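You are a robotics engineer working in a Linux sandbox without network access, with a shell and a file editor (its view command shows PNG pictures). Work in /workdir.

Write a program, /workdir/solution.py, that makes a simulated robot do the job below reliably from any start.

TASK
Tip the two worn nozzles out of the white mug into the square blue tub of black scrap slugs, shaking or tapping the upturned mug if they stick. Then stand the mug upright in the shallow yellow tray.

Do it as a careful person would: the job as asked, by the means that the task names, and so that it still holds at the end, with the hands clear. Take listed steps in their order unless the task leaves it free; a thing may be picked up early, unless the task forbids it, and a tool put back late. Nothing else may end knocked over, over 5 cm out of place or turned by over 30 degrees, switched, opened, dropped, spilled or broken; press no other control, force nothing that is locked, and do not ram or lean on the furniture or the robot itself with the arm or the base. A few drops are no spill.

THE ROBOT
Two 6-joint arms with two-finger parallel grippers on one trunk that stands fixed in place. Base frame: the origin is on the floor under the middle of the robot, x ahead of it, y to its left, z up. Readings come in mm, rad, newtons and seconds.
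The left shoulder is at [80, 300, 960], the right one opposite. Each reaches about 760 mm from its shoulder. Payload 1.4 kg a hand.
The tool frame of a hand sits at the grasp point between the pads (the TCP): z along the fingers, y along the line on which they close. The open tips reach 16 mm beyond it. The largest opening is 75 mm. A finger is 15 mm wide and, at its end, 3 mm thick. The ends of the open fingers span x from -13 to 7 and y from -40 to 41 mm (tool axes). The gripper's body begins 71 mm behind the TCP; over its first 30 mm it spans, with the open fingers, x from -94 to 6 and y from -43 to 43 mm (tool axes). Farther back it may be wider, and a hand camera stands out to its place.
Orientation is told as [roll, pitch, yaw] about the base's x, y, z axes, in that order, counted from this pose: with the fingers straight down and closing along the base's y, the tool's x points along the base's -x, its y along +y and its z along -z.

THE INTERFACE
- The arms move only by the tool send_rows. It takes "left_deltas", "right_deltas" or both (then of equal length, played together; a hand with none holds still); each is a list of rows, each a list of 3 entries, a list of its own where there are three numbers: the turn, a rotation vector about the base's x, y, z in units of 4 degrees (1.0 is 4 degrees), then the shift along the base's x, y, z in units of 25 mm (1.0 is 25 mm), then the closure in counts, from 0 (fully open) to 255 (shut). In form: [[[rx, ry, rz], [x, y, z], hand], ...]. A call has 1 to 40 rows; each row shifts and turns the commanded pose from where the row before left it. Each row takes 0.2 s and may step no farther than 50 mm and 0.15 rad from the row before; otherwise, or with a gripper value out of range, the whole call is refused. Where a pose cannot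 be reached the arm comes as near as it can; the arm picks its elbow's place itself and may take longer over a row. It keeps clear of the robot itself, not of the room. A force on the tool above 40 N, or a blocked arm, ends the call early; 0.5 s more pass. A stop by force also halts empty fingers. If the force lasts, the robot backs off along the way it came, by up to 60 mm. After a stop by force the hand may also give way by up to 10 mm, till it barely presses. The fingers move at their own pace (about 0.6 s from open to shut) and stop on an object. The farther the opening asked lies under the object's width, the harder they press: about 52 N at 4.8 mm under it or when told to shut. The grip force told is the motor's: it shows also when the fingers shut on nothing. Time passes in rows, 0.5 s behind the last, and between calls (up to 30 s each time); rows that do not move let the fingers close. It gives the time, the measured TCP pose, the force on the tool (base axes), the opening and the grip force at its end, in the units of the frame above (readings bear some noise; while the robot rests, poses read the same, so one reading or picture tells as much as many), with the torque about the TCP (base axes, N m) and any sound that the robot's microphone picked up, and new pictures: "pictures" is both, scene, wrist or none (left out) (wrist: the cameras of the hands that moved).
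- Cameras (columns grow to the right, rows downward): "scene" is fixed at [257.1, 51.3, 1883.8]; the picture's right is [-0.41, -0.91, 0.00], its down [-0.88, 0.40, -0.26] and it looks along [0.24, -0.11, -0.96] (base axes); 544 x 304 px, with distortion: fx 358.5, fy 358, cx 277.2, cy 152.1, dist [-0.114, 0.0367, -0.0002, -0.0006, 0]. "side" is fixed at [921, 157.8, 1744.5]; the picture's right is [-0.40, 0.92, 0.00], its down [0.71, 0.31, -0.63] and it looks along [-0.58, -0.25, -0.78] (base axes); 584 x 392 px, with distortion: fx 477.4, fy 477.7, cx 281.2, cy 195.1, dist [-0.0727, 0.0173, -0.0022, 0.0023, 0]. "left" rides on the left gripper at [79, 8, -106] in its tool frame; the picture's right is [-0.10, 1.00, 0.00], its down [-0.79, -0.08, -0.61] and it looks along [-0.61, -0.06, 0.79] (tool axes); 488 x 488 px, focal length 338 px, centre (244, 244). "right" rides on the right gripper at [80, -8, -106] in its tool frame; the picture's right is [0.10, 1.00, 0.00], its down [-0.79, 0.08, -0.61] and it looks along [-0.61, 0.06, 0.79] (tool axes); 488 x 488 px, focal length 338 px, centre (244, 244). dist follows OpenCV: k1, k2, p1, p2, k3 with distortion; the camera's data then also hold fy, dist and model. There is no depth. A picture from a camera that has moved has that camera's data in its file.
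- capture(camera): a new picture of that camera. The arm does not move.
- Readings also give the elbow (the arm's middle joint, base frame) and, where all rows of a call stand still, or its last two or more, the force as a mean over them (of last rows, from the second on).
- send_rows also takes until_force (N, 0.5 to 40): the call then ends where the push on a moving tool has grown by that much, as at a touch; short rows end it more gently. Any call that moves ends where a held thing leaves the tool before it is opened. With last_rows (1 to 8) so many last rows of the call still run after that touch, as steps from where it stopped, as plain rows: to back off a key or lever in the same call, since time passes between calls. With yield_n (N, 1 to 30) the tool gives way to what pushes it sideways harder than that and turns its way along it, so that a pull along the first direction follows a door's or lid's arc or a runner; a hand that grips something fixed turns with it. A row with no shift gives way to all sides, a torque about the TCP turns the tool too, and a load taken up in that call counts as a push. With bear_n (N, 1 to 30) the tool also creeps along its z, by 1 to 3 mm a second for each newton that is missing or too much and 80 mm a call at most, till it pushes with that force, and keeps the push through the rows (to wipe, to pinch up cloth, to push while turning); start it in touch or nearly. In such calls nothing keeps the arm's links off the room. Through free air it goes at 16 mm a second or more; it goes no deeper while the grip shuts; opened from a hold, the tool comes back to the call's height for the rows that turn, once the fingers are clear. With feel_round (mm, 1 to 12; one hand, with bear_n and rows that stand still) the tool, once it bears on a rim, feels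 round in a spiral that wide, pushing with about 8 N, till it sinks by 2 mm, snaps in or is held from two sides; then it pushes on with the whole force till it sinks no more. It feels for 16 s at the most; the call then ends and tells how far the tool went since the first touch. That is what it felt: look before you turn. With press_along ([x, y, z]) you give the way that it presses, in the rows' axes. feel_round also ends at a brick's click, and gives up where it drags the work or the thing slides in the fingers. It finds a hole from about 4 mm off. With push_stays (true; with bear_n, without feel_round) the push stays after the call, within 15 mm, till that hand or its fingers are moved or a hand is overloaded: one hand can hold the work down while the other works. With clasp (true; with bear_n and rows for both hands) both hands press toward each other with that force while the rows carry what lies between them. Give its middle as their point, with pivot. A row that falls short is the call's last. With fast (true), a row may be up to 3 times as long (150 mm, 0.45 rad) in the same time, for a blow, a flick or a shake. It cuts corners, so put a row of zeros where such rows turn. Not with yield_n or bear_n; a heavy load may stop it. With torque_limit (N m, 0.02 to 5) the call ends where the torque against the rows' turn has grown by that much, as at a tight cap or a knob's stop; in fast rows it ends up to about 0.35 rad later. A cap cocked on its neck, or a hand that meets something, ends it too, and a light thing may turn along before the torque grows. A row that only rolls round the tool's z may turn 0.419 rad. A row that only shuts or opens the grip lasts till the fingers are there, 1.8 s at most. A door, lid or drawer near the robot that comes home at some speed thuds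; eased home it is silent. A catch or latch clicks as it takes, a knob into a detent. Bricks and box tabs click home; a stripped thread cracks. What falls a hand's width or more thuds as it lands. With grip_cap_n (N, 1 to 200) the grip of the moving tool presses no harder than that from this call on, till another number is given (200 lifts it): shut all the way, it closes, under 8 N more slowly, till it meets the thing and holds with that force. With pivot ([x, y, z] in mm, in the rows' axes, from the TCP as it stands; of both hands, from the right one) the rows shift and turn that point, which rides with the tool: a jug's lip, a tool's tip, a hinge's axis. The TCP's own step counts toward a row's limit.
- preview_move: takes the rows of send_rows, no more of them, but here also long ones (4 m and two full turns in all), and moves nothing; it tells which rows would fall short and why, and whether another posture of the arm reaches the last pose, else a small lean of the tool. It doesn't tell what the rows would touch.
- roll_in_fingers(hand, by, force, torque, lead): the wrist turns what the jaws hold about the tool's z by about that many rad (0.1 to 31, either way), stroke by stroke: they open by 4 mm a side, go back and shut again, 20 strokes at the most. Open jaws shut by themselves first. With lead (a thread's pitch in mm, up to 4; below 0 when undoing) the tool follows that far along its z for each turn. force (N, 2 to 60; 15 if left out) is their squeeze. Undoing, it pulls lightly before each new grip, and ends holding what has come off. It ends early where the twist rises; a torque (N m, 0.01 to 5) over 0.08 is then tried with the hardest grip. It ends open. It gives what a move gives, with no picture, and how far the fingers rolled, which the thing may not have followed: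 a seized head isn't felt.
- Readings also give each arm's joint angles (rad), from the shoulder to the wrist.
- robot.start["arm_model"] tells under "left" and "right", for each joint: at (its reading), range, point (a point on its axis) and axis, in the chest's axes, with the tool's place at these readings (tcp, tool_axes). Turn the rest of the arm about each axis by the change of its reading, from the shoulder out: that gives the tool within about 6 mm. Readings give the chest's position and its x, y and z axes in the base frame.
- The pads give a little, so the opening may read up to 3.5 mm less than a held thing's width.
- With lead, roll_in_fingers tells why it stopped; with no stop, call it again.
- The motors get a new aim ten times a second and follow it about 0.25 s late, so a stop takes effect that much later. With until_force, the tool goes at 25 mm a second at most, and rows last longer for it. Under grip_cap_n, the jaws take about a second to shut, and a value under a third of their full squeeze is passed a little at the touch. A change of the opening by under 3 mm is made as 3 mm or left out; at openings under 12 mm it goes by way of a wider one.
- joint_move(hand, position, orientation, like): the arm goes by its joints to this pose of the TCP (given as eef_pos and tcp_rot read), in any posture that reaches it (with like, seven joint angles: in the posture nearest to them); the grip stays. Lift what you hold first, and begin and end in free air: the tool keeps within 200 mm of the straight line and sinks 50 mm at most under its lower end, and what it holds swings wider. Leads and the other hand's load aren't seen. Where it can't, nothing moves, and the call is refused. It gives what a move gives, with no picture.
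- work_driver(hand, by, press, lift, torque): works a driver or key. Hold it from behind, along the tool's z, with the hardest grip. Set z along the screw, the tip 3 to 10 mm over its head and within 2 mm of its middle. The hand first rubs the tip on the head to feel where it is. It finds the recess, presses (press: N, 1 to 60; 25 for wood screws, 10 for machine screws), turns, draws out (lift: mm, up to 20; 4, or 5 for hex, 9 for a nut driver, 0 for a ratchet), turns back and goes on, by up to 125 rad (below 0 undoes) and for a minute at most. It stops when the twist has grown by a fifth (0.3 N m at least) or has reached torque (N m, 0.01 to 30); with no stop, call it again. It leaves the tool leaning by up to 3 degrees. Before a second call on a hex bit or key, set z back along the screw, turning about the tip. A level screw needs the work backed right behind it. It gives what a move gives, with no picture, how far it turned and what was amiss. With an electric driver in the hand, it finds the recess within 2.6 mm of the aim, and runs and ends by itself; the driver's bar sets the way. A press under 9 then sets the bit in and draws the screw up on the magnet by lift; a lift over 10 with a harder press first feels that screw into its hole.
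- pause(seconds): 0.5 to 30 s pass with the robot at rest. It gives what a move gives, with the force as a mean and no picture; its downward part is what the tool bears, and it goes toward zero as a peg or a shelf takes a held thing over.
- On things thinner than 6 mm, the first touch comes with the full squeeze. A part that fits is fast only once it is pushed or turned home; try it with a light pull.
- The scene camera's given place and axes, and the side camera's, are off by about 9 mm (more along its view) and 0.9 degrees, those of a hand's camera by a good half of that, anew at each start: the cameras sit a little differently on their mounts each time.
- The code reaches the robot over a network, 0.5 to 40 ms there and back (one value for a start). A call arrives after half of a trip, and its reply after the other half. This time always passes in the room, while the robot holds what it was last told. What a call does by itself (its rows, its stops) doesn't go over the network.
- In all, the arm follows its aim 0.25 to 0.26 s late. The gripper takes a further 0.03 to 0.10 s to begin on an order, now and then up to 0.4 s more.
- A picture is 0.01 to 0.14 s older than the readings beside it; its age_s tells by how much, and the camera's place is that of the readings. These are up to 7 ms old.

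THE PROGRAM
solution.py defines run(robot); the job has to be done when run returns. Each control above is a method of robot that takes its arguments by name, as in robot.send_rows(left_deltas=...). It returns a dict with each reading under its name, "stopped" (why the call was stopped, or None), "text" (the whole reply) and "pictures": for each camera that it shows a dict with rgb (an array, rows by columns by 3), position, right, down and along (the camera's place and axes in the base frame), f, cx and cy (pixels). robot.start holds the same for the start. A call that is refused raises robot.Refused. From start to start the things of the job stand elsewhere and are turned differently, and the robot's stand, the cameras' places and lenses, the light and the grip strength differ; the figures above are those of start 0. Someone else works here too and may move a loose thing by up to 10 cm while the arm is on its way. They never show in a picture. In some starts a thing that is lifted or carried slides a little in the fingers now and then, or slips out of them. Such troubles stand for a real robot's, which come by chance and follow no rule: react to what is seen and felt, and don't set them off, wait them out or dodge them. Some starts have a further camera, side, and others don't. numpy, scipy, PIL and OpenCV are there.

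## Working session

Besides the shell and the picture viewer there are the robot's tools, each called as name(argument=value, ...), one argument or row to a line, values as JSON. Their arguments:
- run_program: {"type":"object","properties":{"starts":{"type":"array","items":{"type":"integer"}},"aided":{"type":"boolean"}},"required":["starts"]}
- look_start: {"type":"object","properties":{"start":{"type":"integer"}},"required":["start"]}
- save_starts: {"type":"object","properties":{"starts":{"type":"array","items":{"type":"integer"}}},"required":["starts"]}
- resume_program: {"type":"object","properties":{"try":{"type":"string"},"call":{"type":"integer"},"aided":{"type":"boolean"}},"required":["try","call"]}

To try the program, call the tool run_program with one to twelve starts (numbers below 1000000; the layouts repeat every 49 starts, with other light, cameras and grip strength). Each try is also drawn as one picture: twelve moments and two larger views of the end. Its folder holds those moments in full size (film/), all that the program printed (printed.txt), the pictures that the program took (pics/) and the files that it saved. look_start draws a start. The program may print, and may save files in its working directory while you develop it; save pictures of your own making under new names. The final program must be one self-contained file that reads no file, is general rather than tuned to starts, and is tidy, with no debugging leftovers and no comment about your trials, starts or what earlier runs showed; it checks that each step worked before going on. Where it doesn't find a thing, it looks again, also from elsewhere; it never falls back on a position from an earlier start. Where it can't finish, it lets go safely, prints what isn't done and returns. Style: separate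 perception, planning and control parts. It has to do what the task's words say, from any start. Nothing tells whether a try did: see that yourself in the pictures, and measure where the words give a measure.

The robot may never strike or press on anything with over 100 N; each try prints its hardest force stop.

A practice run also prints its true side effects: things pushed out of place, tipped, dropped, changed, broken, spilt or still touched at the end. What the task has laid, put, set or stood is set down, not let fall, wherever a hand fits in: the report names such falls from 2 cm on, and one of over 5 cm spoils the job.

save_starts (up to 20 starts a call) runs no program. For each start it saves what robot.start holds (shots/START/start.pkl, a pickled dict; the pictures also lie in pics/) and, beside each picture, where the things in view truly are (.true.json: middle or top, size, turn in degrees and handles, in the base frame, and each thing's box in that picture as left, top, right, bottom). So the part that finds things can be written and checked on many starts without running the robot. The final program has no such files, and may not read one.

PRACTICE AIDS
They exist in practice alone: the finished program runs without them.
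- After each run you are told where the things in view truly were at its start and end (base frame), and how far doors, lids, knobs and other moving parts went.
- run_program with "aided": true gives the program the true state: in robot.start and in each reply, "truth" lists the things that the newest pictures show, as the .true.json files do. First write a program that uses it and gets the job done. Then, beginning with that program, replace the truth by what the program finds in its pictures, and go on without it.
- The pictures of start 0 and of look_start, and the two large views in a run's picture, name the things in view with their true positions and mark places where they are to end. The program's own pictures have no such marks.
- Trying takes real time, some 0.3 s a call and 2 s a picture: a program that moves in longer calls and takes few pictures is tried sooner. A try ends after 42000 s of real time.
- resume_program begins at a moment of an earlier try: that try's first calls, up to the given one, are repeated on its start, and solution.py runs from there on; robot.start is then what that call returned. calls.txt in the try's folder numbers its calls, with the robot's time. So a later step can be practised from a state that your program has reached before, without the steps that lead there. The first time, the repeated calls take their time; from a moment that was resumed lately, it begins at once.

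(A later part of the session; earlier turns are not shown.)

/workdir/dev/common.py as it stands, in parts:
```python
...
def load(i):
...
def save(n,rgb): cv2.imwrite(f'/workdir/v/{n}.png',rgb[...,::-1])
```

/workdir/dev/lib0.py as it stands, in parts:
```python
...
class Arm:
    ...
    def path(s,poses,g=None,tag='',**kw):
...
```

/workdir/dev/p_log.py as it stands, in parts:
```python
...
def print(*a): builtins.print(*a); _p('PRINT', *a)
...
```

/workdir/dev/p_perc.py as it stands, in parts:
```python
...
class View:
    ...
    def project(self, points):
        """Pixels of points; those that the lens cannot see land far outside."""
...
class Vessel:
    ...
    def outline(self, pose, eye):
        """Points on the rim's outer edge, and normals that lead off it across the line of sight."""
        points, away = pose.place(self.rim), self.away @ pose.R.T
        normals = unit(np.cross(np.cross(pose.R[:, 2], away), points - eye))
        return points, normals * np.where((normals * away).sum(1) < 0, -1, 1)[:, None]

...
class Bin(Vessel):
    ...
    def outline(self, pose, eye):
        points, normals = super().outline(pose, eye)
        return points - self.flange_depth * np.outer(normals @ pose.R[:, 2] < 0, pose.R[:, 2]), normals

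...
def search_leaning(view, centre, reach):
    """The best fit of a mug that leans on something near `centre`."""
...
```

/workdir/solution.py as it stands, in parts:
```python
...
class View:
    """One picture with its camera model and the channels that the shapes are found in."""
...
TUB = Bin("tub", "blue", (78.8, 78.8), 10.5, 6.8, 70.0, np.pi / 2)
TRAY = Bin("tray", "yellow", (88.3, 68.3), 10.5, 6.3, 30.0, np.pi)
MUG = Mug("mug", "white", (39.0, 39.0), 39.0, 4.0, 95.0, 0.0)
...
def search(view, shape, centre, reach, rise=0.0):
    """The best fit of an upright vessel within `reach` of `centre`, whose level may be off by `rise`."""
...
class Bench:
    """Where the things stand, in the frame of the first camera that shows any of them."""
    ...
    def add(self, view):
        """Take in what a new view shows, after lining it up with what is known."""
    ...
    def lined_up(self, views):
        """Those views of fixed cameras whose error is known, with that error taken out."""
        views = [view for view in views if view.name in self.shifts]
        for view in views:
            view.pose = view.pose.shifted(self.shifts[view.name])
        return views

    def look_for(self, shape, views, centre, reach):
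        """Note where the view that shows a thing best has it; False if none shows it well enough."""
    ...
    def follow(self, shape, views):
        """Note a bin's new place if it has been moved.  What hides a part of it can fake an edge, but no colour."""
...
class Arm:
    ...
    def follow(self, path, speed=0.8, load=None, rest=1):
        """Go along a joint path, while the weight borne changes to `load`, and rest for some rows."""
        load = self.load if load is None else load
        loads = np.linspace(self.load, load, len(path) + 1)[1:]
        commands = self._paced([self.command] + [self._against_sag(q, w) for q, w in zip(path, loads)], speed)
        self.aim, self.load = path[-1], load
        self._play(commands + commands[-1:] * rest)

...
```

run_program(
  starts=[118,119,120,121,122,123,124,125,126,127],
)

```text
start 118: the program ran to its end; ended at 146 s after 89 calls; force stops 0; side effects: none; picture: runs/031_start118/film.png
truly, at the start (base frame, mm): mug middle [502.0, 258.0, 907.0], turned 180.0 degrees; slug tub middle [513.0, -70.0, 895.0], turned 22.0 degrees; flush nozzle middle [535.0, 258.0, 877.0], turned -90.0 degrees; flush nozzle middle [505.0, 258.0, 877.0], turned -90.0 degrees; count tray top [520.0, 123.0, 864.0], turned -90.0 degrees; hexagon slug middle [477.0, -99.0, 871.0], turned -163.0 degrees; clover slug middle [509.0, -114.0, 871.0], turned 90.0 degrees; spline slug middle [508.0, -112.0, 885.0], turned 83.0 degrees; cross slug middle [542.0, -104.0, 871.0], turned -65.0 degrees; round slug middle [483.0, -64.0, 871.0], turned 127.0 degrees; square slug middle [517.0, -76.0, 871.0], turned -174.0 degrees; round slug middle [557.0, -69.0, 871.0], turned -43.0 degrees; counting tray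 middle [520.0, 123.0, 875.0], turned -90.0 degrees; wire cutter three length handwheel middle [327.0, 40.0, 787.0], turned to 0.0 degrees (shut 0.0, open 360.0); star slug middle [496.0, -33.0, 871.0], turned -161.0 degrees; oval slug middle [533.0, -43.0, 871.0], turned -71.0 degrees
truly, at the end (base frame, mm): mug middle [507.0, 116.0, 911.0], turned -124.0 degrees; slug tub middle [513.0, -70.0, 895.0], turned 22.0 degrees; flush nozzle middle [500.0, -118.0, 902.0], turned 33.0 degrees; flush nozzle middle [452.0, -32.0, 874.0], turned -11.0 degrees; count tray top [520.0, 123.0, 864.0], turned -90.0 degrees; spline slug middle [508.0, -112.0, 885.0], turned 83.0 degrees; hexagon slug middle [477.0, -99.0, 871.0], turned -163.0 degrees; clover slug middle [509.0, -114.0, 871.0], turned 90.0 degrees; counting tray middle [520.0, 123.0, 875.0], turned -90.0 degrees
truly, parts that move: wire cutter three length handwheel turns from 0 (shut) to 360 (open) degrees: 0 at the start, 0 to 0 on the way, 0 at the end; wire cutter three toggle clamp turns from 0 (shut) to 72 (open) degrees: -0 at the start, -0 to -0 on the way, -0 at the end; wire cutter three clamp arm turns from 0 (shut) to 72 (open) degrees: 1 at the start, 1 to 1 on the way, 1 at the end
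Done: both nozzles are in the tub and the mug stands in the tray.

start 119: the program ran to its end; ended at 125 s after 74 calls; force stops 0; side effects: none; picture: runs/031_start119/film.png
truly, at the start (base frame, mm): mug middle [502.0, 220.0, 907.0], turned 180.0 degrees; slug tub middle [555.0, -77.0, 895.0], turned -92.0 degrees; flush nozzle middle [535.0, 220.0, 877.0], turned -90.0 degrees; flush nozzle middle [505.0, 220.0, 877.0], turned -90.0 degrees; count tray top [542.0, 87.0, 864.0], turned -96.0 degrees; round slug middle [538.0, -117.0, 871.0], turned -157.0 degrees; cross slug middle [512.0, -90.0, 871.0], turned -179.0 degrees; oval slug middle [571.0, -106.0, 871.0], turned 175.0 degrees; square slug middle [548.0, -78.0, 871.0], turned 71.0 degrees; spline slug middle [518.0, -55.0, 885.0], turned -31.0 degrees; wire cutter three length handwheel middle [327.0, 40.0, 787.0], turned to 0.0 degrees (shut 0.0, open 360.0); star slug middle [595.0, -77.0, 871.0], turned 85.0 degrees; round slug middle [573.0, -52.0, 871.0], turned 13.0 degrees; hexagon slug middle [543.0, -33.0, 871.0], turned 83.0 degrees; counting tray middle [542.0, 87.0, 875.0], turned -96.0 degrees; shop rag middle [650.0, -410.0, 687.0], its own corners [[563.0, -331.0, 686.0], [562.0, -491.0, 686.0], [739.0, -499.0, 686.0], [738.0, -322.0, 686.0]], 99% lying open
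truly, at the end (base frame, mm): mug middle [527.0, 95.0, 911.0], turned 163.0 degrees; slug tub middle [555.0, -77.0, 895.0], turned -92.0 degrees; flush nozzle middle [601.0, -119.0, 873.0], turned -3.0 degrees; flush nozzle middle [614.0, -28.0, 874.0], turned -2.0 degrees; count tray top [542.0, 87.0, 864.0], turned -96.0 degrees
truly, parts that move: wire cutter three length handwheel turns from 0 (shut) to 360 (open) degrees: 0 at the start, 0 to 0 on the way, 0 at the end; wire cutter three toggle clamp turns from 0 (shut) to 72 (open) degrees: -0 at the start, -0 to -0 on the way, -0 at the end; wire cutter three clamp arm turns from 0 (shut) to 72 (open) degrees: 1 at the start, 1 to 1 on the way, 1 at the end; wire cutter three clamp pad slides from 0 (shut) to 2 (open) mm: -0 at the start, -0 to -0 on the way, -0 at the end; wire cutter three table slides from -45 (shut) to 45 (open) mm: 0 at the start, 0 to 0 on the way, 0 at the end
Starting afresh: no hold on the mug lets the arm reach both tub and tray
Done: both nozzles are in the tub and the mug stands in the tray.

start 120: the program ran to its end; ended at 111 s after 66 calls; force stops 0; side effects: none; picture: runs/031_start120/film.png
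truly, at the start (base frame, mm): mug middle [398.0, 160.0, 907.0], turned 180.0 degrees; slug tub middle [446.0, -181.0, 895.0], turned 102.0 degrees; flush nozzle middle [431.0, 160.0, 877.0], turned -90.0 degrees; flush nozzle middle [401.0, 160.0, 877.0], turned -90.0 degrees; count tray top [416.0, 25.0, 864.0], turned -90.0 degrees; round slug middle [435.0, -209.0, 871.0], turned -153.0 degrees; hexagon slug middle [468.0, -221.0, 871.0], turned -83.0 degrees; star slug middle [407.0, -191.0, 871.0], turned -81.0 degrees; spline slug middle [487.0, -193.0, 885.0], turned 163.0 degrees; square slug middle [453.0, -178.0, 871.0], turned -95.0 degrees; oval slug middle [423.0, -157.0, 871.0], turned 9.0 degrees; cross slug middle [484.0, -158.0, 871.0], turned 15.0 degrees; round slug middle [453.0, -138.0, 871.0], turned 37.0 degrees; counting tray middle [416.0, 25.0, 875.0], turned -90.0 degrees; shop rag middle [600.0, -410.0, 687.0], its own corners [[513.0, -331.0, 686.0], [512.0, -491.0, 686.0], [689.0, -499.0, 686.0], [688.0, -322.0, 686.0]], 99% lying open; wire cutter three length handwheel middle [277.0, 40.0, 787.0], turned to 0.0 degrees (shut 0.0, open 360.0)
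truly, at the end (base frame, mm): mug middle [394.0, 35.0, 911.0], turned 156.0 degrees; slug tub middle [446.0, -181.0, 895.0], turned 102.0 degrees; flush nozzle middle [489.0, -116.0, 874.0], turned -160.0 degrees; flush nozzle middle [393.0, -164.0, 874.0], turned -160.0 degrees; count tray top [416.0, 25.0, 864.0], turned -90.0 degrees; round slug middle [435.0, -209.0, 871.0], turned -153.0 degrees; star slug middle [407.0, -191.0, 871.0], turned -81.0 degrees; hexagon slug middle [468.0, -221.0, 871.0], turned -83.0 degrees; spline slug middle [487.0, -193.0, 885.0], turned 163.0 degrees; square slug middle [453.0, -178.0, 871.0], turned -95.0 degrees; oval slug middle [423.0, -157.0, 871.0], turned 9.0 degrees; cross slug middle [484.0, -158.0, 871.0], turned 15.0 degrees; round slug middle [453.0, -138.0, 871.0], turned 37.0 degrees
truly, parts that move: wire cutter three length handwheel turns from 0 (shut) to 360 (open) degrees: 0 at the start, 0 to 0 on the way, 0 at the end; wire cutter three toggle clamp turns from 0 (shut) to 72 (open) degrees: -0 at the start, -0 to -0 on the way, -0 at the end; wire cutter three clamp arm turns from 0 (shut) to 72 (open) degrees: 1 at the start, 1 to 1 on the way, 1 at the end; wire cutter three clamp pad slides from 0 (shut) to 2 (open) mm: -0 at the start, -0 to -0 on the way, -0 at the end
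Done: both nozzles are in the tub and the mug stands in the tray.

start 121: the program ran to its end; ended at 108 s after 65 calls; force stops 0; side effects: none; picture: runs/031_start121/film.png
truly, at the start (base frame, mm): mug middle [441.0, 160.0, 907.0], turned 180.0 degrees; slug tub middle [547.0, -189.0, 895.0], turned 7.0 degrees; flush nozzle middle [474.0, 160.0, 877.0], turned -90.0 degrees; flush nozzle middle [444.0, 160.0, 877.0], turned -90.0 degrees; count tray top [439.0, 32.0, 864.0], turned -88.0 degrees; hexagon slug middle [505.0, -207.0, 871.0], turned -179.0 degrees; spline slug middle [531.0, -228.0, 885.0], turned 67.0 degrees; round slug middle [520.0, -175.0, 871.0], turned 112.0 degrees; square slug middle [550.0, -196.0, 871.0], turned 170.0 degrees; cross slug middle [566.0, -229.0, 871.0], turned -80.0 degrees; counting tray middle [439.0, 32.0, 875.0], turned -88.0 degrees; star slug middle [541.0, -149.0, 871.0], turned -176.0 degrees; wire cutter three length handwheel middle [327.0, 40.0, 787.0], turned to -0.0 degrees (shut 0.0, open 360.0); oval slug middle [573.0, -168.0, 871.0], turned -87.0 degrees; round slug middle [589.0, -200.0, 871.0], turned -58.0 degrees; shop rag middle [650.0, -410.0, 687.0], its own corners [[563.0, -331.0, 686.0], [562.0, -491.0, 686.0], [739.0, -499.0, 686.0], [738.0, -322.0, 686.0]], 99% lying open
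truly, at the end (base frame, mm): mug middle [417.0, 42.0, 911.0], turned 160.0 degrees; slug tub middle [547.0, -189.0, 895.0], turned 7.0 degrees; flush nozzle middle [553.0, -172.0, 875.0], turned 105.0 degrees; flush nozzle middle [499.0, -138.0, 874.0], turned 79.0 degrees; count tray top [439.0, 32.0, 864.0], turned -88.0 degrees; spline slug middle [531.0, -228.0, 885.0], turned 67.0 degrees; hexagon slug middle [505.0, -207.0, 871.0], turned -179.0 degrees; cross slug middle [566.0, -229.0, 871.0], turned -80.0 degrees; round slug middle [520.0, -175.0, 871.0], turned 112.0 degrees; square slug middle [550.0, -196.0, 871.0], turned 170.0 degrees; round slug middle [589.0, -200.0, 871.0], turned -58.0 degrees; star slug middle [541.0, -149.0, 871.0], turned -177.0 degrees; oval slug middle [573.0, -168.0, 871.0], turned -87.0 degrees
truly, parts that move: wire cutter three length handwheel turns from 0 (shut) to 360 (open) degrees: -0 at the start, -0 to -0 on the way, 0 at the end; wire cutter three toggle clamp turns from 0 (shut) to 72 (open) degrees: -0 at the start, -0 to -0 on the way, -0 at the end; wire cutter three clamp arm turns from 0 (shut) to 72 (open) degrees: 1 at the start, 1 to 1 on the way, 1 at the end; wire cutter three clamp pad slides from 0 (shut) to 2 (open) mm: -0 at the start, -0 to -0 on the way, -0 at the end
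Done: both nozzles are in the tub and the mug stands in the tray.

start 122: the program ran to its end; ended at 113 s after 68 calls; force stops 0; side effects: none; picture: runs/031_start122/film.png
truly, at the start (base frame, mm): mug middle [359.0, 110.0, 907.0], turned 180.0 degrees; slug tub middle [499.0, -222.0, 895.0], turned 111.0 degrees; flush nozzle middle [392.0, 110.0, 877.0], turned -90.0 degrees; flush nozzle middle [362.0, 110.0, 877.0], turned -90.0 degrees; count tray top [377.0, -25.0, 864.0], turned -90.0 degrees; star slug middle [462.0, -238.0, 871.0], turned -72.0 degrees; round slug middle [492.0, -252.0, 871.0], turned -144.0 degrees; oval slug middle [473.0, -202.0, 871.0], turned 18.0 degrees; square slug middle [505.0, -218.0, 871.0], turned -86.0 degrees; hexagon slug middle [527.0, -258.0, 871.0], turned -75.0 degrees; round slug middle [499.0, -178.0, 871.0], turned 46.0 degrees; spline slug middle [541.0, -228.0, 885.0], turned 172.0 degrees; cross slug middle [533.0, -194.0, 871.0], turned 24.0 degrees; counting tray middle [377.0, -25.0, 875.0], turned -90.0 degrees; wire cutter three length handwheel middle [277.0, -10.0, 787.0], turned to 0.0 degrees (shut 0.0, open 360.0); shop rag middle [600.0, -460.0, 687.0], its own corners [[513.0, -381.0, 686.0], [512.0, -541.0, 686.0], [689.0, -549.0, 686.0], [688.0, -372.0, 686.0]], 99% lying open
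truly, at the end (base frame, mm): mug middle [359.0, -20.0, 911.0], turned 164.0 degrees; slug tub middle [499.0, -222.0, 895.0], turned 111.0 degrees; flush nozzle middle [469.0, -192.0, 886.0], turned 141.0 degrees; flush nozzle middle [460.0, -171.0, 873.0], turned 175.0 degrees; count tray top [377.0, -25.0, 864.0], turned -90.0 degrees; star slug middle [462.0, -238.0, 871.0], turned -72.0 degrees; round slug middle [492.0, -252.0, 871.0], turned -144.0 degrees; hexagon slug middle [527.0, -258.0, 871.0], turned -75.0 degrees; oval slug middle [472.0, -202.0, 871.0], turned 18.0 degrees; square slug middle [505.0, -218.0, 871.0], turned -86.0 degrees; spline slug middle [541.0, -228.0, 885.0], turned 172.0 degrees; round slug middle [499.0, -178.0, 871.0], turned 46.0 degrees; cross slug middle [533.0, -194.0, 871.0], turned 24.0 degrees
truly, parts that move: wire cutter three length handwheel turns from 0 (shut) to 360 (open) degrees: 0 at the start, 0 to 0 on the way, 0 at the end; wire cutter three toggle clamp turns from 0 (shut) to 72 (open) degrees: -0 at the start, -0 to -0 on the way, -0 at the end; wire cutter three clamp arm turns from 0 (shut) to 72 (open) degrees: 1 at the start, 1 to 1 on the way, 1 at the end; wire cutter three clamp pad slides from 0 (shut) to 2 (open) mm: -0 at the start, -0 to -0 on the way, -0 at the end
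Done: both nozzles are in the tub and the mug stands in the tray.

start 123: the program ran to its end; ended at 113 s after 68 calls; force stops 0; side effects: none; picture: runs/031_start123/film.png
truly, at the start (base frame, mm): mug middle [502.0, 86.0, 907.0], turned 180.0 degrees; slug tub middle [530.0, -204.0, 895.0], turned -90.0 degrees; flush nozzle middle [535.0, 86.0, 877.0], turned -90.0 degrees; flush nozzle middle [505.0, 86.0, 877.0], turned -90.0 degrees; count tray top [520.0, -49.0, 864.0], turned -90.0 degrees; cross slug middle [488.0, -218.0, 871.0], turned -177.0 degrees; round slug middle [514.0, -245.0, 871.0], turned -155.0 degrees; spline slug middle [493.0, -184.0, 885.0], turned -29.0 degrees; square slug middle [523.0, -206.0, 871.0], turned 73.0 degrees; oval slug middle [547.0, -232.0, 871.0], turned 177.0 degrees; hexagon slug middle [517.0, -160.0, 871.0], turned 85.0 degrees; round slug middle [547.0, -179.0, 871.0], turned 15.0 degrees; star slug middle [570.0, -202.0, 871.0], turned 87.0 degrees; wire cutter three length handwheel middle [327.0, 40.0, 787.0], turned to -0.0 degrees (shut 0.0, open 360.0); counting tray middle [520.0, -49.0, 875.0], turned -90.0 degrees; shop rag middle [650.0, -410.0, 687.0], its own corners [[563.0, -331.0, 686.0], [562.0, -491.0, 686.0], [739.0, -499.0, 686.0], [738.0, -322.0, 686.0]], 99% lying open
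truly, at the end (base frame, mm): mug middle [479.0, -30.0, 911.0], turned 138.0 degrees; slug tub middle [530.0, -204.0, 895.0], turned -90.0 degrees; flush nozzle middle [584.0, -148.0, 873.0], turned -66.0 degrees; flush nozzle middle [496.0, -144.0, 881.0], turned 144.0 degrees; round slug middle [514.0, -245.0, 871.0], turned -155.0 degrees; cross slug middle [488.0, -218.0, 871.0], turned -177.0 degrees; spline slug middle [493.0, -184.0, 885.0], turned -29.0 degrees; oval slug middle [547.0, -232.0, 871.0], turned 177.0 degrees; square slug middle [523.0, -206.0, 871.0], turned 73.0 degrees; hexagon slug middle [517.0, -160.0, 871.0], turned 85.0 degrees; star slug middle [570.0, -202.0, 871.0], turned 87.0 degrees; round slug middle [547.0, -179.0, 871.0], turned 15.0 degrees
truly, parts that move: wire cutter three length handwheel turns from 0 (shut) to 360 (open) degrees: -0 at the start, -0 to -0 on the way, 0 at the end; wire cutter three toggle clamp turns from 0 (shut) to 72 (open) degrees: -0 at the start, -0 to -0 on the way, -0 at the end; wire cutter three clamp arm turns from 0 (shut) to 72 (open) degrees: 1 at the start, 1 to 1 on the way, 1 at the end; wire cutter three clamp pad slides from 0 (shut) to 2 (open) mm: -0 at the start, -0 to -0 on the way, -0 at the end
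Done: both nozzles are in the tub and the mug stands in the tray.

start 124: the program ran to its end; ended at 110 s after 66 calls; force stops 0; side effects: none; picture: runs/031_start124/film.png
truly, at the start (base frame, mm): mug middle [452.0, 160.0, 907.0], turned 180.0 degrees; slug tub middle [540.0, -154.0, 895.0], turned 152.0 degrees; flush nozzle middle [455.0, 160.0, 877.0], turned -90.0 degrees; count tray top [470.0, 25.0, 864.0], turned -90.0 degrees; star slug middle [522.0, -190.0, 871.0], turned -31.0 degrees; oval slug middle [507.0, -156.0, 871.0], turned 59.0 degrees; round slug middle [554.0, -181.0, 871.0], turned -103.0 degrees; square slug middle [542.0, -147.0, 871.0], turned -45.0 degrees; round slug middle [512.0, -121.0, 871.0], turned 87.0 degrees; hexagon slug middle [585.0, -163.0, 871.0], turned -34.0 degrees; cross slug middle [547.0, -110.0, 871.0], turned 65.0 degrees; spline slug middle [576.0, -131.0, 885.0], turned -147.0 degrees; clover slug middle [576.0, -129.0, 871.0], turned -141.0 degrees; counting tray middle [470.0, 25.0, 875.0], turned -90.0 degrees; wire cutter three length handwheel middle [327.0, 40.0, 787.0], turned to 0.0 degrees (shut 0.0, open 360.0); shop rag middle [650.0, -410.0, 687.0], its own corners [[563.0, -331.0, 686.0], [562.0, -491.0, 686.0], [739.0, -499.0, 686.0], [738.0, -322.0, 686.0]], 99% lying open
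truly, at the end (base frame, mm): mug middle [455.0, 37.0, 911.0], turned 163.0 degrees; slug tub middle [540.0, -154.0, 895.0], turned 152.0 degrees; flush nozzle middle [584.0, -201.0, 873.0], turned -8.0 degrees; flush nozzle middle [521.0, -164.0, 873.0], turned -57.0 degrees; star slug middle [522.0, -192.0, 871.0], turned -32.0 degrees; oval slug middle [503.0, -155.0, 871.0], turned 66.0 degrees; round slug middle [554.0, -181.0, 871.0], turned -103.0 degrees; square slug middle [544.0, -145.0, 871.0], turned -45.0 degrees; round slug middle [512.0, -121.0, 871.0], turned 87.0 degrees
truly, parts that move: wire cutter three length handwheel turns from 0 (shut) to 360 (open) degrees: 0 at the start, 0 to 0 on the way, 0 at the end; wire cutter three toggle clamp turns from 0 (shut) to 72 (open) degrees: -0 at the start, -0 to -0 on the way, -0 at the end; wire cutter three clamp arm turns from 0 (shut) to 72 (open) degrees: 1 at the start, 1 to 1 on the way, 1 at the end; wire cutter three clamp pad slides from 0 (shut) to 2 (open) mm: -0 at the start, -0 to -0 on the way, -0 at the end
Done: both nozzles are in the tub and the mug stands in the tray.

start 125: the program ran to its end; ended at 109 s after 67 calls; force stops 0; side effects: none; picture: runs/031_start125/film.png
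truly, at the start (base frame, mm): mug middle [452.0, 270.0, 907.0], turned 180.0 degrees; slug tub middle [456.0, -72.0, 895.0], turned -113.0 degrees; flush nozzle middle [485.0, 270.0, 877.0], turned -90.0 degrees; flush nozzle middle [455.0, 270.0, 877.0], turned -90.0 degrees; count tray top [470.0, 135.0, 864.0], turned -90.0 degrees; round slug middle [426.0, -104.0, 871.0], turned -177.0 degrees; oval slug middle [461.0, -105.0, 871.0], turned 154.0 degrees; cross slug middle [411.0, -69.0, 871.0], turned 161.0 degrees; star slug middle [494.0, -86.0, 871.0], turned 64.0 degrees; square slug middle [449.0, -71.0, 871.0], turned 51.0 degrees; counting tray middle [470.0, 135.0, 875.0], turned -90.0 degrees; round slug middle [481.0, -55.0, 871.0], turned -7.0 degrees; spline slug middle [429.0, -39.0, 885.0], turned -52.0 degrees; hexagon slug middle [461.0, -27.0, 871.0], turned 62.0 degrees; wire cutter three length handwheel middle [277.0, 40.0, 787.0], turned to 0.0 degrees (shut 0.0, open 360.0); shop rag middle [600.0, -410.0, 687.0], its own corners [[513.0, -331.0, 686.0], [512.0, -491.0, 686.0], [689.0, -499.0, 686.0], [688.0, -322.0, 686.0]], 99% lying open
truly, at the end (base frame, mm): mug middle [455.0, 149.0, 911.0], turned 151.0 degrees; slug tub middle [456.0, -72.0, 895.0], turned -113.0 degrees; flush nozzle middle [419.0, -124.0, 884.0], turned -23.0 degrees; flush nozzle middle [503.0, -113.0, 873.0], turned -40.0 degrees; counting tray middle [470.0, 135.0, 875.0], turned -90.0 degrees; round slug middle [426.0, -104.0, 871.0], turned -177.0 degrees; oval slug middle [461.0, -105.0, 871.0], turned 154.0 degrees; cross slug middle [411.0, -69.0, 871.0], turned 161.0 degrees
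truly, parts that move: wire cutter three length handwheel turns from 0 (shut) to 360 (open) degrees: 0 at the start, 0 to 0 on the way, 0 at the end; wire cutter three toggle clamp turns from 0 (shut) to 72 (open) degrees: -0 at the start, -0 to -0 on the way, -0 at the end; wire cutter three clamp arm turns from 0 (shut) to 72 (open) degrees: 1 at the start, 1 to 1 on the way, 1 at the end; wire cutter three clamp pad slides from 0 (shut) to 2 (open) mm: -0 at the start, -0 to -0 on the way, -0 at the end
Done: both nozzles are in the tub and the mug stands in the tray.

start 126: the program ran to its end; ended at 115 s after 67 calls; force stops 0; side effects: none; picture: runs/031_start126/film.png
truly, at the start (base frame, mm): mug middle [549.0, 160.0, 907.0], turned 180.0 degrees; slug tub middle [540.0, -174.0, 895.0], turned -67.0 degrees; flush nozzle middle [552.0, 160.0, 877.0], turned -90.0 degrees; count tray top [531.0, 28.0, 864.0], turned -90.0 degrees; cross slug middle [507.0, -204.0, 871.0], turned -154.0 degrees; spline slug middle [498.0, -170.0, 885.0], turned -6.0 degrees; round slug middle [541.0, -218.0, 871.0], turned -132.0 degrees; square slug middle [534.0, -178.0, 871.0], turned 96.0 degrees; hexagon slug middle [511.0, -139.0, 871.0], turned 108.0 degrees; oval slug middle [567.0, -193.0, 871.0], turned -160.0 degrees; round slug middle [546.0, -144.0, 871.0], turned 38.0 degrees; star slug middle [576.0, -157.0, 871.0], turned 110.0 degrees; wire cutter three length handwheel middle [327.0, 40.0, 787.0], turned to 0.0 degrees (shut 0.0, open 360.0); counting tray middle [531.0, 28.0, 875.0], turned -90.0 degrees; shop rag middle [650.0, -410.0, 687.0], its own corners [[563.0, -331.0, 686.0], [562.0, -491.0, 686.0], [739.0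, -499.0, 686.0], [738.0, -322.0, 686.0]], 99% lying open
truly, at the end (base frame, mm): mug middle [518.0, 37.0, 911.0], turned 161.0 degrees; slug tub middle [540.0, -174.0, 895.0], turned -67.0 degrees; flush nozzle middle [608.0, -202.0, 873.0], turned -67.0 degrees; cross slug middle [507.0, -204.0, 871.0], turned -154.0 degrees; spline slug middle [498.0, -170.0, 885.0], turned -6.0 degrees; round slug middle [541.0, -218.0, 871.0], turned -132.0 degrees; square slug middle [534.0, -178.0, 871.0], turned 96.0 degrees; oval slug middle [567.0, -193.0, 871.0], turned -160.0 degrees; hexagon slug middle [511.0, -139.0, 871.0], turned 108.0 degrees; round slug middle [546.0, -144.0, 871.0], turned 38.0 degrees; star slug middle [576.0, -157.0, 871.0], turned 110.0 degrees
truly, parts that move: wire cutter three length handwheel turns from 0 (shut) to 360 (open) degrees: 0 at the start, 0 to 0 on the way, 0 at the end; wire cutter three toggle clamp turns from 0 (shut) to 72 (open) degrees: -0 at the start, -0 to -0 on the way, -0 at the end; wire cutter three clamp arm turns from 0 (shut) to 72 (open) degrees: 1 at the start, 1 to 1 on the way, 1 at the end; wire cutter three clamp pad slides from 0 (shut) to 2 (open) mm: -0 at the start, -0 to -0 on the way, -0 at the end
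Done: both nozzles are in the tub and the mug stands in the tray.

start 127: the program ran to its end; ended at 114 s after 66 calls; force stops 0; side effects: none; picture: runs/031_start127/film.png
truly, at the start (base frame, mm): mug middle [502.0, 100.0, 907.0], turned 180.0 degrees; slug tub middle [530.0, -190.0, 895.0], turned -90.0 degrees; flush nozzle middle [535.0, 100.0, 877.0], turned -90.0 degrees; flush nozzle middle [505.0, 100.0, 877.0], turned -90.0 degrees; count tray top [520.0, -35.0, 864.0], turned -90.0 degrees; cross slug middle [488.0, -204.0, 871.0], turned -177.0 degrees; round slug middle [514.0, -231.0, 871.0], turned -155.0 degrees; spline slug middle [493.0, -170.0, 885.0], turned -29.0 degrees; square slug middle [523.0, -192.0, 871.0], turned 73.0 degrees; oval slug middle [547.0, -218.0, 871.0], turned 177.0 degrees; hexagon slug middle [517.0, -146.0, 871.0], turned 85.0 degrees; round slug middle [547.0, -165.0, 871.0], turned 15.0 degrees; star slug middle [570.0, -188.0, 871.0], turned 87.0 degrees; wire cutter three length handwheel middle [327.0, 40.0, 787.0], turned to 0.0 degrees (shut 0.0, open 360.0); counting tray middle [520.0, -35.0, 875.0], turned -90.0 degrees; shop rag middle [650.0, -410.0, 687.0], its own corners [[563.0, -331.0, 686.0], [562.0, -491.0, 686.0], [739.0, -499.0, 686.0], [738.0, -322.0, 686.0]], 99% lying open
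truly, at the end (base frame, mm): mug middle [504.0, -22.0, 911.0], turned 165.0 degrees; slug tub middle [530.0, -190.0, 895.0], turned -90.0 degrees; flush nozzle middle [517.0, -169.0, 882.0], turned -98.0 degrees; flush nozzle middle [477.0, -132.0, 874.0], turned -133.0 degrees; count tray top [520.0, -35.0, 864.0], turned -90.0 degrees; round slug middle [514.0, -231.0, 871.0], turned -155.0 degrees; cross slug middle [488.0, -204.0, 871.0], turned -177.0 degrees; spline slug middle [493.0, -170.0, 885.0], turned -29.0 degrees; oval slug middle [547.0, -218.0, 871.0], turned 177.0 degrees; square slug middle [523.0, -192.0, 871.0], turned 74.0 degrees; hexagon slug middle [517.0, -146.0, 871.0], turned 85.0 degrees; star slug middle [570.0, -188.0, 871.0], turned 87.0 degrees; round slug middle [547.0, -165.0, 871.0], turned 15.0 degrees
truly, parts that move: wire cutter three length handwheel turns from 0 (shut) to 360 (open) degrees: 0 at the start, 0 to 0 on the way, 0 at the end; wire cutter three toggle clamp turns from 0 (shut) to 72 (open) degrees: -0 at the start, -0 to -0 on the way, -0 at the end; wire cutter three clamp arm turns from 0 (shut) to 72 (open) degrees: 1 at the start, 1 to 1 on the way, 1 at the end; wire cutter three clamp pad slides from 0 (shut) to 2 (open) mm: -0 at the start, -0 to -0 on the way, -0 at the end
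Done: both nozzles are in the tub and the mug stands in the tray.
```

```bash
cd /workdir/runs; ls 031_start119 031_start119/pics 031_start126/pics | head -100; cut -c1-160 031_start119/calls.txt | head -40
```

```text
031_start119:
calls.txt
film
film.png
pics
printed.txt
solution.py

031_start119/pics:
000_left.json
000_left.png
000_right.json
000_right.png
000_scene.json
000_scene.png
000_side.json
000_side.png
007_scene.json
007_scene.png
008_side.json
008_side.png
009_scene.json
009_scene.png
010_side.json
010_side.png
012_right.json
012_right.png
016_left.json
016_left.png
017_scene.json
017_scene.png
018_side.json
018_side.png
026_left.json
026_left.png
027_scene.json
027_scene.png
028_side.json
028_side.png
030_left.json
030_left.png
034_left.json
034_left.png
039_left.json
039_left.png
044_left.json
044_left.png
046_left.json
046_left.png
049_left.json
049_left.png
051_left.json
051_left.png
052_scene.json
052_scene.png
053_side.json
053_side.png
056_left.json
056_left.png
057_scene.json
057_scene.png
058_side.json
058_side.png
065_left.json
065_left.png
068_left.json
068_left.png
069_scene.json
069_scene.png
070_side.json
070_side.png
072_right.json
072_right.png
076_left.json
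076_left.png
077_scene.json
077_scene.png
078_side.json
078_side.png
080_left.json
080_left.png
086_left.json
086_left.png
087_scene.json
087_scene.png
088_side.json
088_side.png

031_start126/pics:
000_left.json
000_left.png
000_right.json
000_right.png
000_scene.json
000_scene.png
000_side.json
000_side.png
007_scene.json
007_scene.png
008_side.json
1 3.0 s send_rows
2 5.5 s send_rows
3 8.2 s send_rows
4 10.8 s send_rows
5 10.8 s capture
6 10.8 s capture
7 12.7 s capture
8 12.8 s capture
9 17.3 s send_rows
10 17.3 s capture
11 21.5 s send_rows
12 25.0 s send_rows
13 25.0 s capture
14 27.2 s capture
15 27.2 s capture
16 30.0 s send_rows
17 31.5 s send_rows
18 32.9 s send_rows
19 35.8 s send_rows
20 39.2 s send_rows
21 39.2 s capture
22 41.2 s capture
23 41.2 s capture
24 44.6 s send_rows
25 44.6 s capture
26 46.4 s send_rows
27 47.7 s send_rows
28 47.7 s capture
29 50.1 s send_rows
30 51.4 s send_rows
31 53.1 s send_rows
32 53.1 s capture
33 55.2 s send_rows
34 57.0 s send_rows
35 58.3 s send_rows
36 58.3 s capture
37 60.5 s send_rows
38 60.5 s capture
39 62.6 s send_rows
40 62.6 s capture
```

View /workdir/runs/031_start119/film.png

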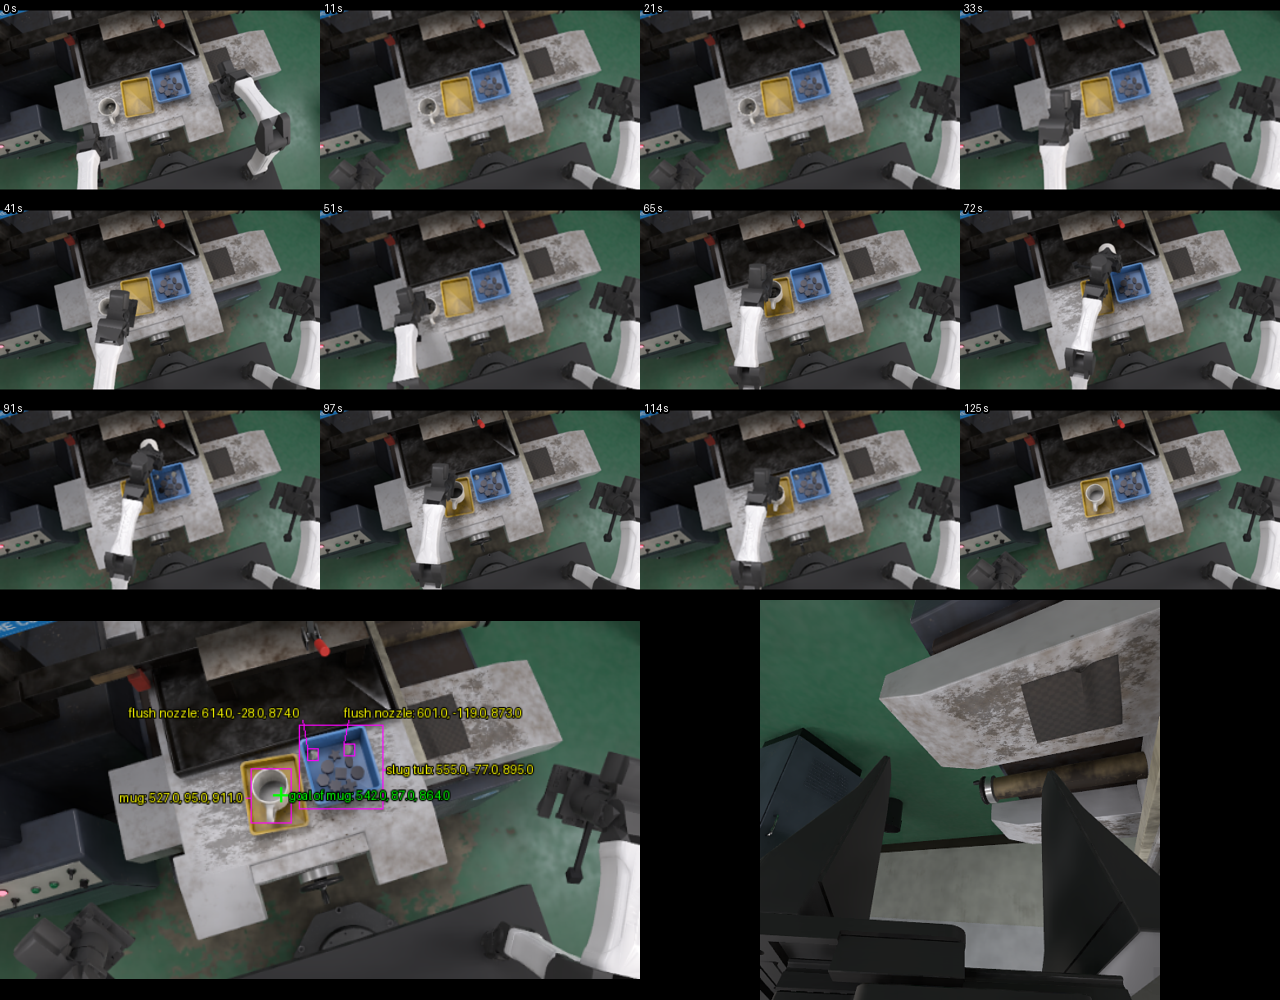

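```bash
cd /workdir/runs/031_start119/pics; python -c "
from PIL import Image
a=[Image.open(f).convert('RGB') for f in ('016_left.png','026_left.png','017_scene.png','018_side.png')]
W=Image.new('RGB',(1130,890))
W.paste(a[0],(0,0));W.paste(a[1],(500,0));W.paste(a[2],(0,495));W.paste(a[3],(546,495));W.save('/workdir/dev/v.png')"; cat 016_left.json; echo; cat 026_left.json; cat /workdir/dev/p_log.py | head -80
```

```text
{"position": [321.2, 238.7, 1133.3], "right": [0.3257, 0.9399, 0.1026], "down": [0.4245, -0.2423, 0.8724], "along": [0.8449, -0.2406, -0.4779], "f": 337.7, "cx": 244.0, "cy": 244.0, "age_s": 0.092}
{"position": [322.4, 202.7, 1123.2], "right": [0.4399, 0.8932, 0.0932], "down": [0.3468, -0.2646, 0.8999], "along": [0.8284, -0.3635, -0.4261], "f": 337.7, "cx": 244.0, "cy": 244.0, "age_s": 0.103}

# ---- practice only
import pickle, builtins, time, traceback, sys
np.set_printoptions(linewidth=200, suppress=True)
_f = open('dbg.txt', 'w'); _S = {'truth': {}, 'shots': [], 'job': None, 'clock': 0}
def _p(*a): builtins.print(*a, file=_f, flush=True)
def _r(v, n=0): return str(np.round(np.asarray(v, float), n).tolist()).replace('.0,', ',').replace('.0]', ']').replace(' ', '')
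def _where():
    return '>'.join(f.name for f in traceback.extract_stack() if f.name in Job.__dict__ and f.name not in ('do', 'fixed_views', 'attempt', 'look_at'))
def _truemug(T):
    m = [t for t in T if t['name'] == 'mug']
    if not m: return ''
    m = m[0]; c = np.array(m['centre']) - 19 * heading(np.radians(m['yaw']))
    return f"mug {_r(c - [0, 0, 47.5])} y{m['yaw']:.0f} t{m['tilt']:.0f} noz " + ' '.join(_r(t['centre']) for t in T if t['name'] == 'flush nozzle')
class _Spy:
    def __init__(s, r): s._r = r; s.start = r.start; s.Refused = r.Refused
    def send_rows(s, **k):
        rep = s._r.send_rows(**k); side = 'left' if 'left_deltas' in k else 'right'; j = _S['job']
        a = j.arm if j.arm.side == side else j.helper; a._read(rep); w = a.chain.tool(a.aim); t = a.tool
        x = [l for l in rep['text'].split('\n') if not l.startswith(('left_', 'right_', 'chest', 'clock', 'truth')) and 'joints allow' not in l and l.strip()]
        _p(f"{rep['clock']:5.1f} {side[0]} {_where()} n{len(k[side + '_deltas'])} at{_r(t.p)} e{_r(t.p - w.p + a.trim)}{_r(np.degrees(rotvec_of(t.R @ w.R.T)))} g{rep[side + '_finger_gap']} F{_r(rep[side + '_wrist_force'])}", rep['stopped'] or '', x or '')
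        T = {t['name']: t for t in rep.get('truth') or []}
        if side == 'left' and a.held is not None and _where().split('>')[-1] == 'pour' and 'mug' in T and 'slug tub' in T:
            g = j.ground(); tub = np.array(T['slug tub']['centre']); m = a.place
            _p('      POUR err', _r(np.array(T['mug']['centre']) - tub - (m.place([19, 0, 47.5]) - g.things[TUB].p - 35 * UP)), 'tilt', T['mug']['tilt'], f'{np.degrees(m.tilt):.0f} gap {g.gaps(a.chain, a.joints, a.held).min():.0f} tub', _r(tub[:2]))
        return rep
    def capture(s, camera):
        rep = s._r.capture(camera=camera); j = _S['job']; a = j.helper if camera == j.helper.side else j.arm
        m = None if j.arm.held is None else j.arm.tool @ j.arm.held
        _S['shots'].append(dict(where=_where(), name=camera, pic=rep['pictures'][camera], truth=rep.get('truth'), tool=(a.tool.p, a.tool.R), mount=(a.mount.p, a.mount.R), gap=a.gap,
            held=None if j.arm.held is None else (j.arm.held.p, j.arm.held.R), offset=j.offset, bench={k.name: (v.p, v.R) for k, v in j.bench.poses.items()}, shifts=dict(j.bench.shifts)))
        _p(f"   cap#{len(_S['shots']) - 1} {camera} {_where()}", _truemug(rep.get('truth') or []) if camera != 'side' else '', '' if m is None or camera == 'side' else f'| think {_r(m.p)} t{np.degrees(m.tilt):.0f}')
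        return rep
    def __getattr__(s, n): return getattr(s._r, n)
def _wrap(name, fmt):
    f = globals()[name]
    def g(*a, **k):
        r = f(*a, **k)
        if sys._getframe(1).f_code.co_name not in ('find_held', 'search_by_colour', '<dictcomp>', 'plan_pinch', '<genexpr>'): _p('     ', name, fmt(r, *a))
        return r
    globals()[name] = g
_fit = lambda r, v, s, *a: f"{v.name} {s.name} {_r(r.pose.p)} y{np.degrees(r.pose.yaw):.0f} t{np.degrees(r.pose.tilt):.1f} sup{r.support:.2f} mer{r.merit:.2f} d{r.doubt:.1f}"
_wrap('search', _fit); _wrap('track', _fit)
_wrap('plan_pinch', lambda r, c, g, m, *a: f"pitch {np.degrees(-np.arcsin(r.R[2, 2])):.0f} mug {_r(m.p)} y{np.degrees(m.yaw):.0f} t{np.degrees(m.tilt):.0f}")
_wrap('search_leaning', lambda r, v, *a: _fit(r, v, MUG))
def _hold(r, v, tool, held, *a):
    h = r.pose.inverse() @ tool; f = _S['job'].planned_hold.inverse(); _S['shots'][-1]['fit'] = (r.pose.p, r.pose.R)
    return f"depth {95 - h.p[2]:.0f} moved {_r(f.R.T @ (h.p - f.p))} rot {_r(np.degrees(rotvec_of(h.R.T @ f.R)))} sup{r.support:.2f} mer{r.merit:.2f} at {_r(r.pose.p)} t{np.degrees(r.pose.tilt):.0f} off {_r(_S['job'].offset)}"
_wrap('find_held', _hold)
_wrap('count_nozzles', lambda r, w, t: f"{r} area 0")
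def print(*a): builtins.print(*a); _p('PRINT', *a)
_wrap('plan_stand', lambda r, c, g, *a: f"{_r(r[0].p)} room {room_in_tray(g.things[TRAY], r[0]):.0f} {r[1]}")
_wrap('plan_pour', lambda r, *a: r and f"{_r(np.degrees(r[0]))} {_r(np.degrees(r[-1]))}")
_init = Job.__init__
def _init2(s, r): _S['job'] = s; _init(s, r)
Job.__init__ = _init2
_run = run
def run(robot):
    if NOSIDE: robot.start['pictures'].pop('side', None)
    try: _run(_Spy(robot))
    except Exception: _p(traceback.format_exc()); raise
    finally: pickle.dump(_S['shots'], open('shots.pkl', 'wb'))
```

View /workdir/dev/v.png

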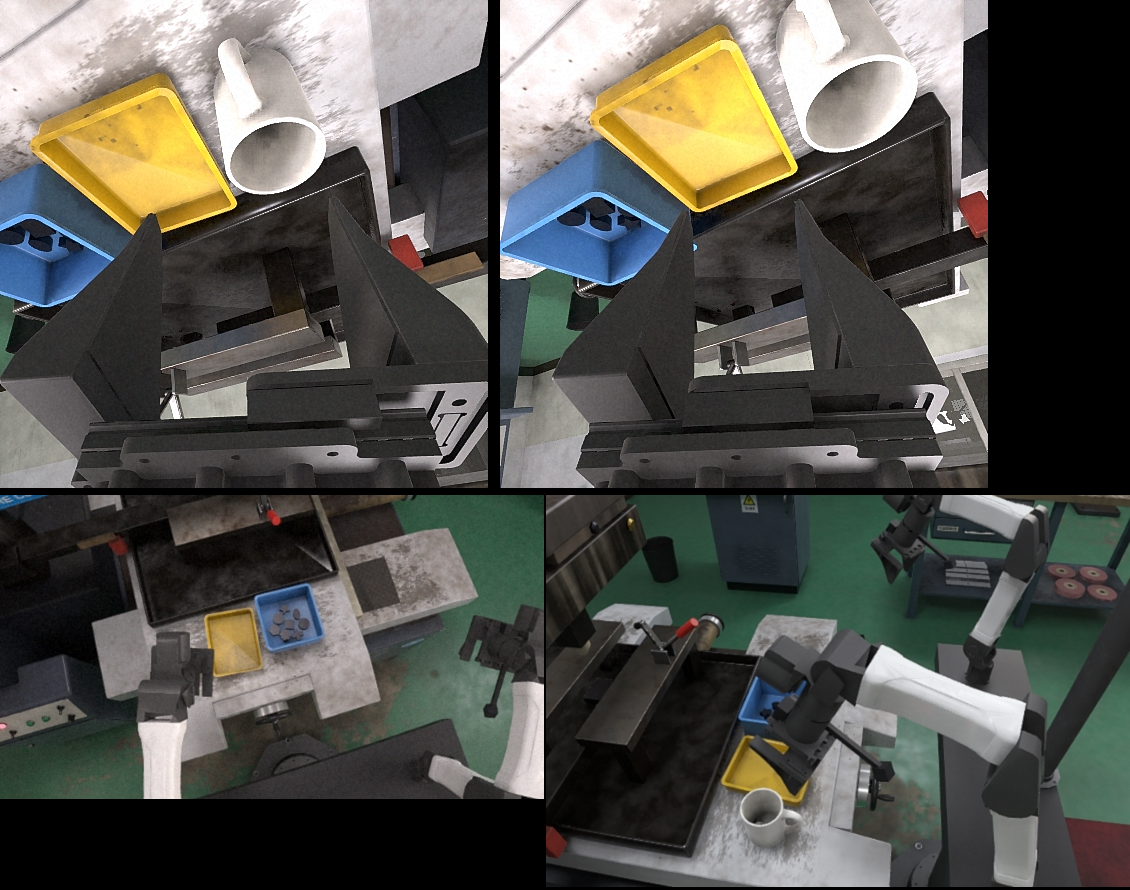

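```bash
cd /workdir/dev; cat > t40.py <<'E'
import sys, json, numpy as np
from PIL import Image
sys.path.insert(0,'/workdir')
from solution import *
np.set_printoptions(precision=1, suppress=True, linewidth=200)
d='/workdir/runs/031_start119/pics/'
def V(n):
    j=json.load(open(d+n+'.json')); j['rgb']=np.array(Image.open(d+n+'.png').convert('RGB')); return View(n.split('_')[1], j)
def show(b): print({k.name:(v.p, round(np.degrees(v.yaw))) for k,v in b.poses.items()}, b.shifts)
b=Bench()
for n in ('007_scene','008_side'): b.add(V(n)); show(b)
print(b.follow(TUB,b.lined_up([V('009_scene'),V('010_side')])))
for a,c,w in (('017_scene','018_side','016_left'),('027_scene','028_side','026_left')):
    vs=b.lined_up([V(a),V(c)])
    for v in vs:
        f=search(v,MUG,b.poses[MUG].p,140); print(v.name,f.pose.p,f.merit,f.support,f.doubt)
    print(b.look_for(MUG,vs,b.poses[MUG].p,140), b.follow(TRAY,vs)); show(b)
    v=V(w); f=search(v,MUG,b.poses[MUG].p,140,rise=40); print('wrist',f.pose.p,np.degrees(f.pose.tilt),f.merit,f.doubt)
    f=search(v,TRAY,b.poses[TRAY].p,60,rise=40); print('wrist tray',f.pose.p,np.degrees(f.pose.tilt),f.merit,f.doubt)
E
OMP_NUM_THREADS=1 python t40.py
```

```text
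{'tub': (array([552.4, -63.2, 871.2]), -2), 'tray': (array([539.6, 100.4, 871.2]), 173), 'mug': (array([518.1, 231.9, 871.2]), 0)} {'scene': array([0., 0., 0.])}
{'tub': (array([552.4, -63.2, 871.2]), -2), 'tray': (array([539.6, 100.4, 871.2]), 173), 'mug': (array([518.1, 231.9, 871.2]), 0)} {'scene': array([0., 0., 0.]), 'side': array([-0.1, 11.5, -6.8])}
False
scene [429.3 191.9 871.2] 0.26894617825746536 0.375 1.163277691619136
side [516.3 231.6 871.2] 0.9956076443195343 1.0 0.5377889792644198
True False
{'tub': (array([552.4, -63.2, 871.2]), -2), 'tray': (array([539.6, 100.4, 871.2]), 173), 'mug': (array([516.3, 231.6, 871.2]), 0)} {'scene': array([0., 0., 0.]), 'side': array([-0.1, 11.5, -6.8])}
wrist [521.9 207.7 862.7] 4.4041524141325565 0.7047472638743264 1.3546622559811388
wrist tray [548.5  80.8 874.8] 3.981619274001136 0.8667994099003928 2.0760683976720307
scene [518.4 233.  871.2] 0.44137466166700634 0.5089285714285714 0.9301768690340116
side [516.3 231.7 871.2] 0.9951090812683105 1.0 0.5385802381674134
True False
{'tub': (array([552.4, -63.2, 871.2]), -2), 'tray': (array([539.6, 100.4, 871.2]), 173), 'mug': (array([516.3, 231.7, 871.2]), 0)} {'scene': array([0., 0., 0.]), 'side': array([-0.1, 11.5, -6.8])}
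wrist [514.2 203.5 858.1] 4.854459504448501 0.6400182630334581 1.1932556927286886
wrist tray [541.5  76.1 869.8] 4.573038984272031 0.9458481839724949 1.6224523669548776
```

```bash
cd /workdir/dev; cat >> t40.py <<'E'
import cv2
ims=[]
for w in ('016_left','026_left'):
    v=V(w)
    im=np.clip(v.rgb,0,255).astype(np.uint8); im=cv2.resize(im,None,fx=3,fy=3,interpolation=cv2.INTER_CUBIC)
    for dx in ([0,0,0],[5,-10,0],[-8,6,5],[0,-20,-10]):
        f=search(v,MUG,b.poses[MUG].p+dx,140,rise=40); g=search_leaning(v,b.poses[MUG].p+dx,140)
        print(w,'up',f.pose.p,round(np.degrees(f.pose.tilt),1),round(f.merit,2),round(f.support,2),'lean',g.pose.p,round(np.degrees(g.pose.tilt),1),round(g.merit,2),round(g.support,2))
    for ff,c in ((f,(255,0,0)),(g,(0,160,0))):
        for p in v.project(MUG.outline(ff.pose,v.pose.p)[0]): cv2.circle(im,tuple(((p+0.5)*3-0.5).round().astype(int).tolist()),2,c,-1)
    ims.append(im[:650,550:1300])
Image.fromarray(np.hstack(ims)).save('v.png')
E
OMP_NUM_THREADS=1 python t40.py | tail -8
```

```text
016_left up [521.8 207.7 862.8] 4.4 0.71 0.77 lean [526.7 119.  890.9] 35.5 0.78 0.8
016_left up [521.8 207.7 862.8] 4.4 0.7 0.77 lean [521.4 136.4 892.2] 35.1 0.8 0.86
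016_left up [521.8 207.7 862.8] 4.4 0.7 0.77 lean [509.7 147.5 896.9] 36.2 0.41 0.59
016_left up [521.9 207.7 862.8] 4.4 0.7 0.76 lean [535.4 119.2 884.8] 35.5 0.79 0.85
026_left up [514.2 203.5 858.1] 4.9 0.64 0.72 lean [513.3  81.1 893. ] 35.5 0.62 0.77
026_left up [514.1 203.5 858.1] 4.9 0.64 0.72 lean [512.   92.  892.3] 35.3 0.7 0.81
026_left up [514.  203.5 858.1] 4.8 0.64 0.72 lean [495.3 150.7 895.6] 35.7 0.97 0.96
026_left up [514.  203.5 858.1] 4.8 0.64 0.72 lean [529.3  81.7 881.9] 35.4 0.69 0.81
```

View /workdir/dev/v.png

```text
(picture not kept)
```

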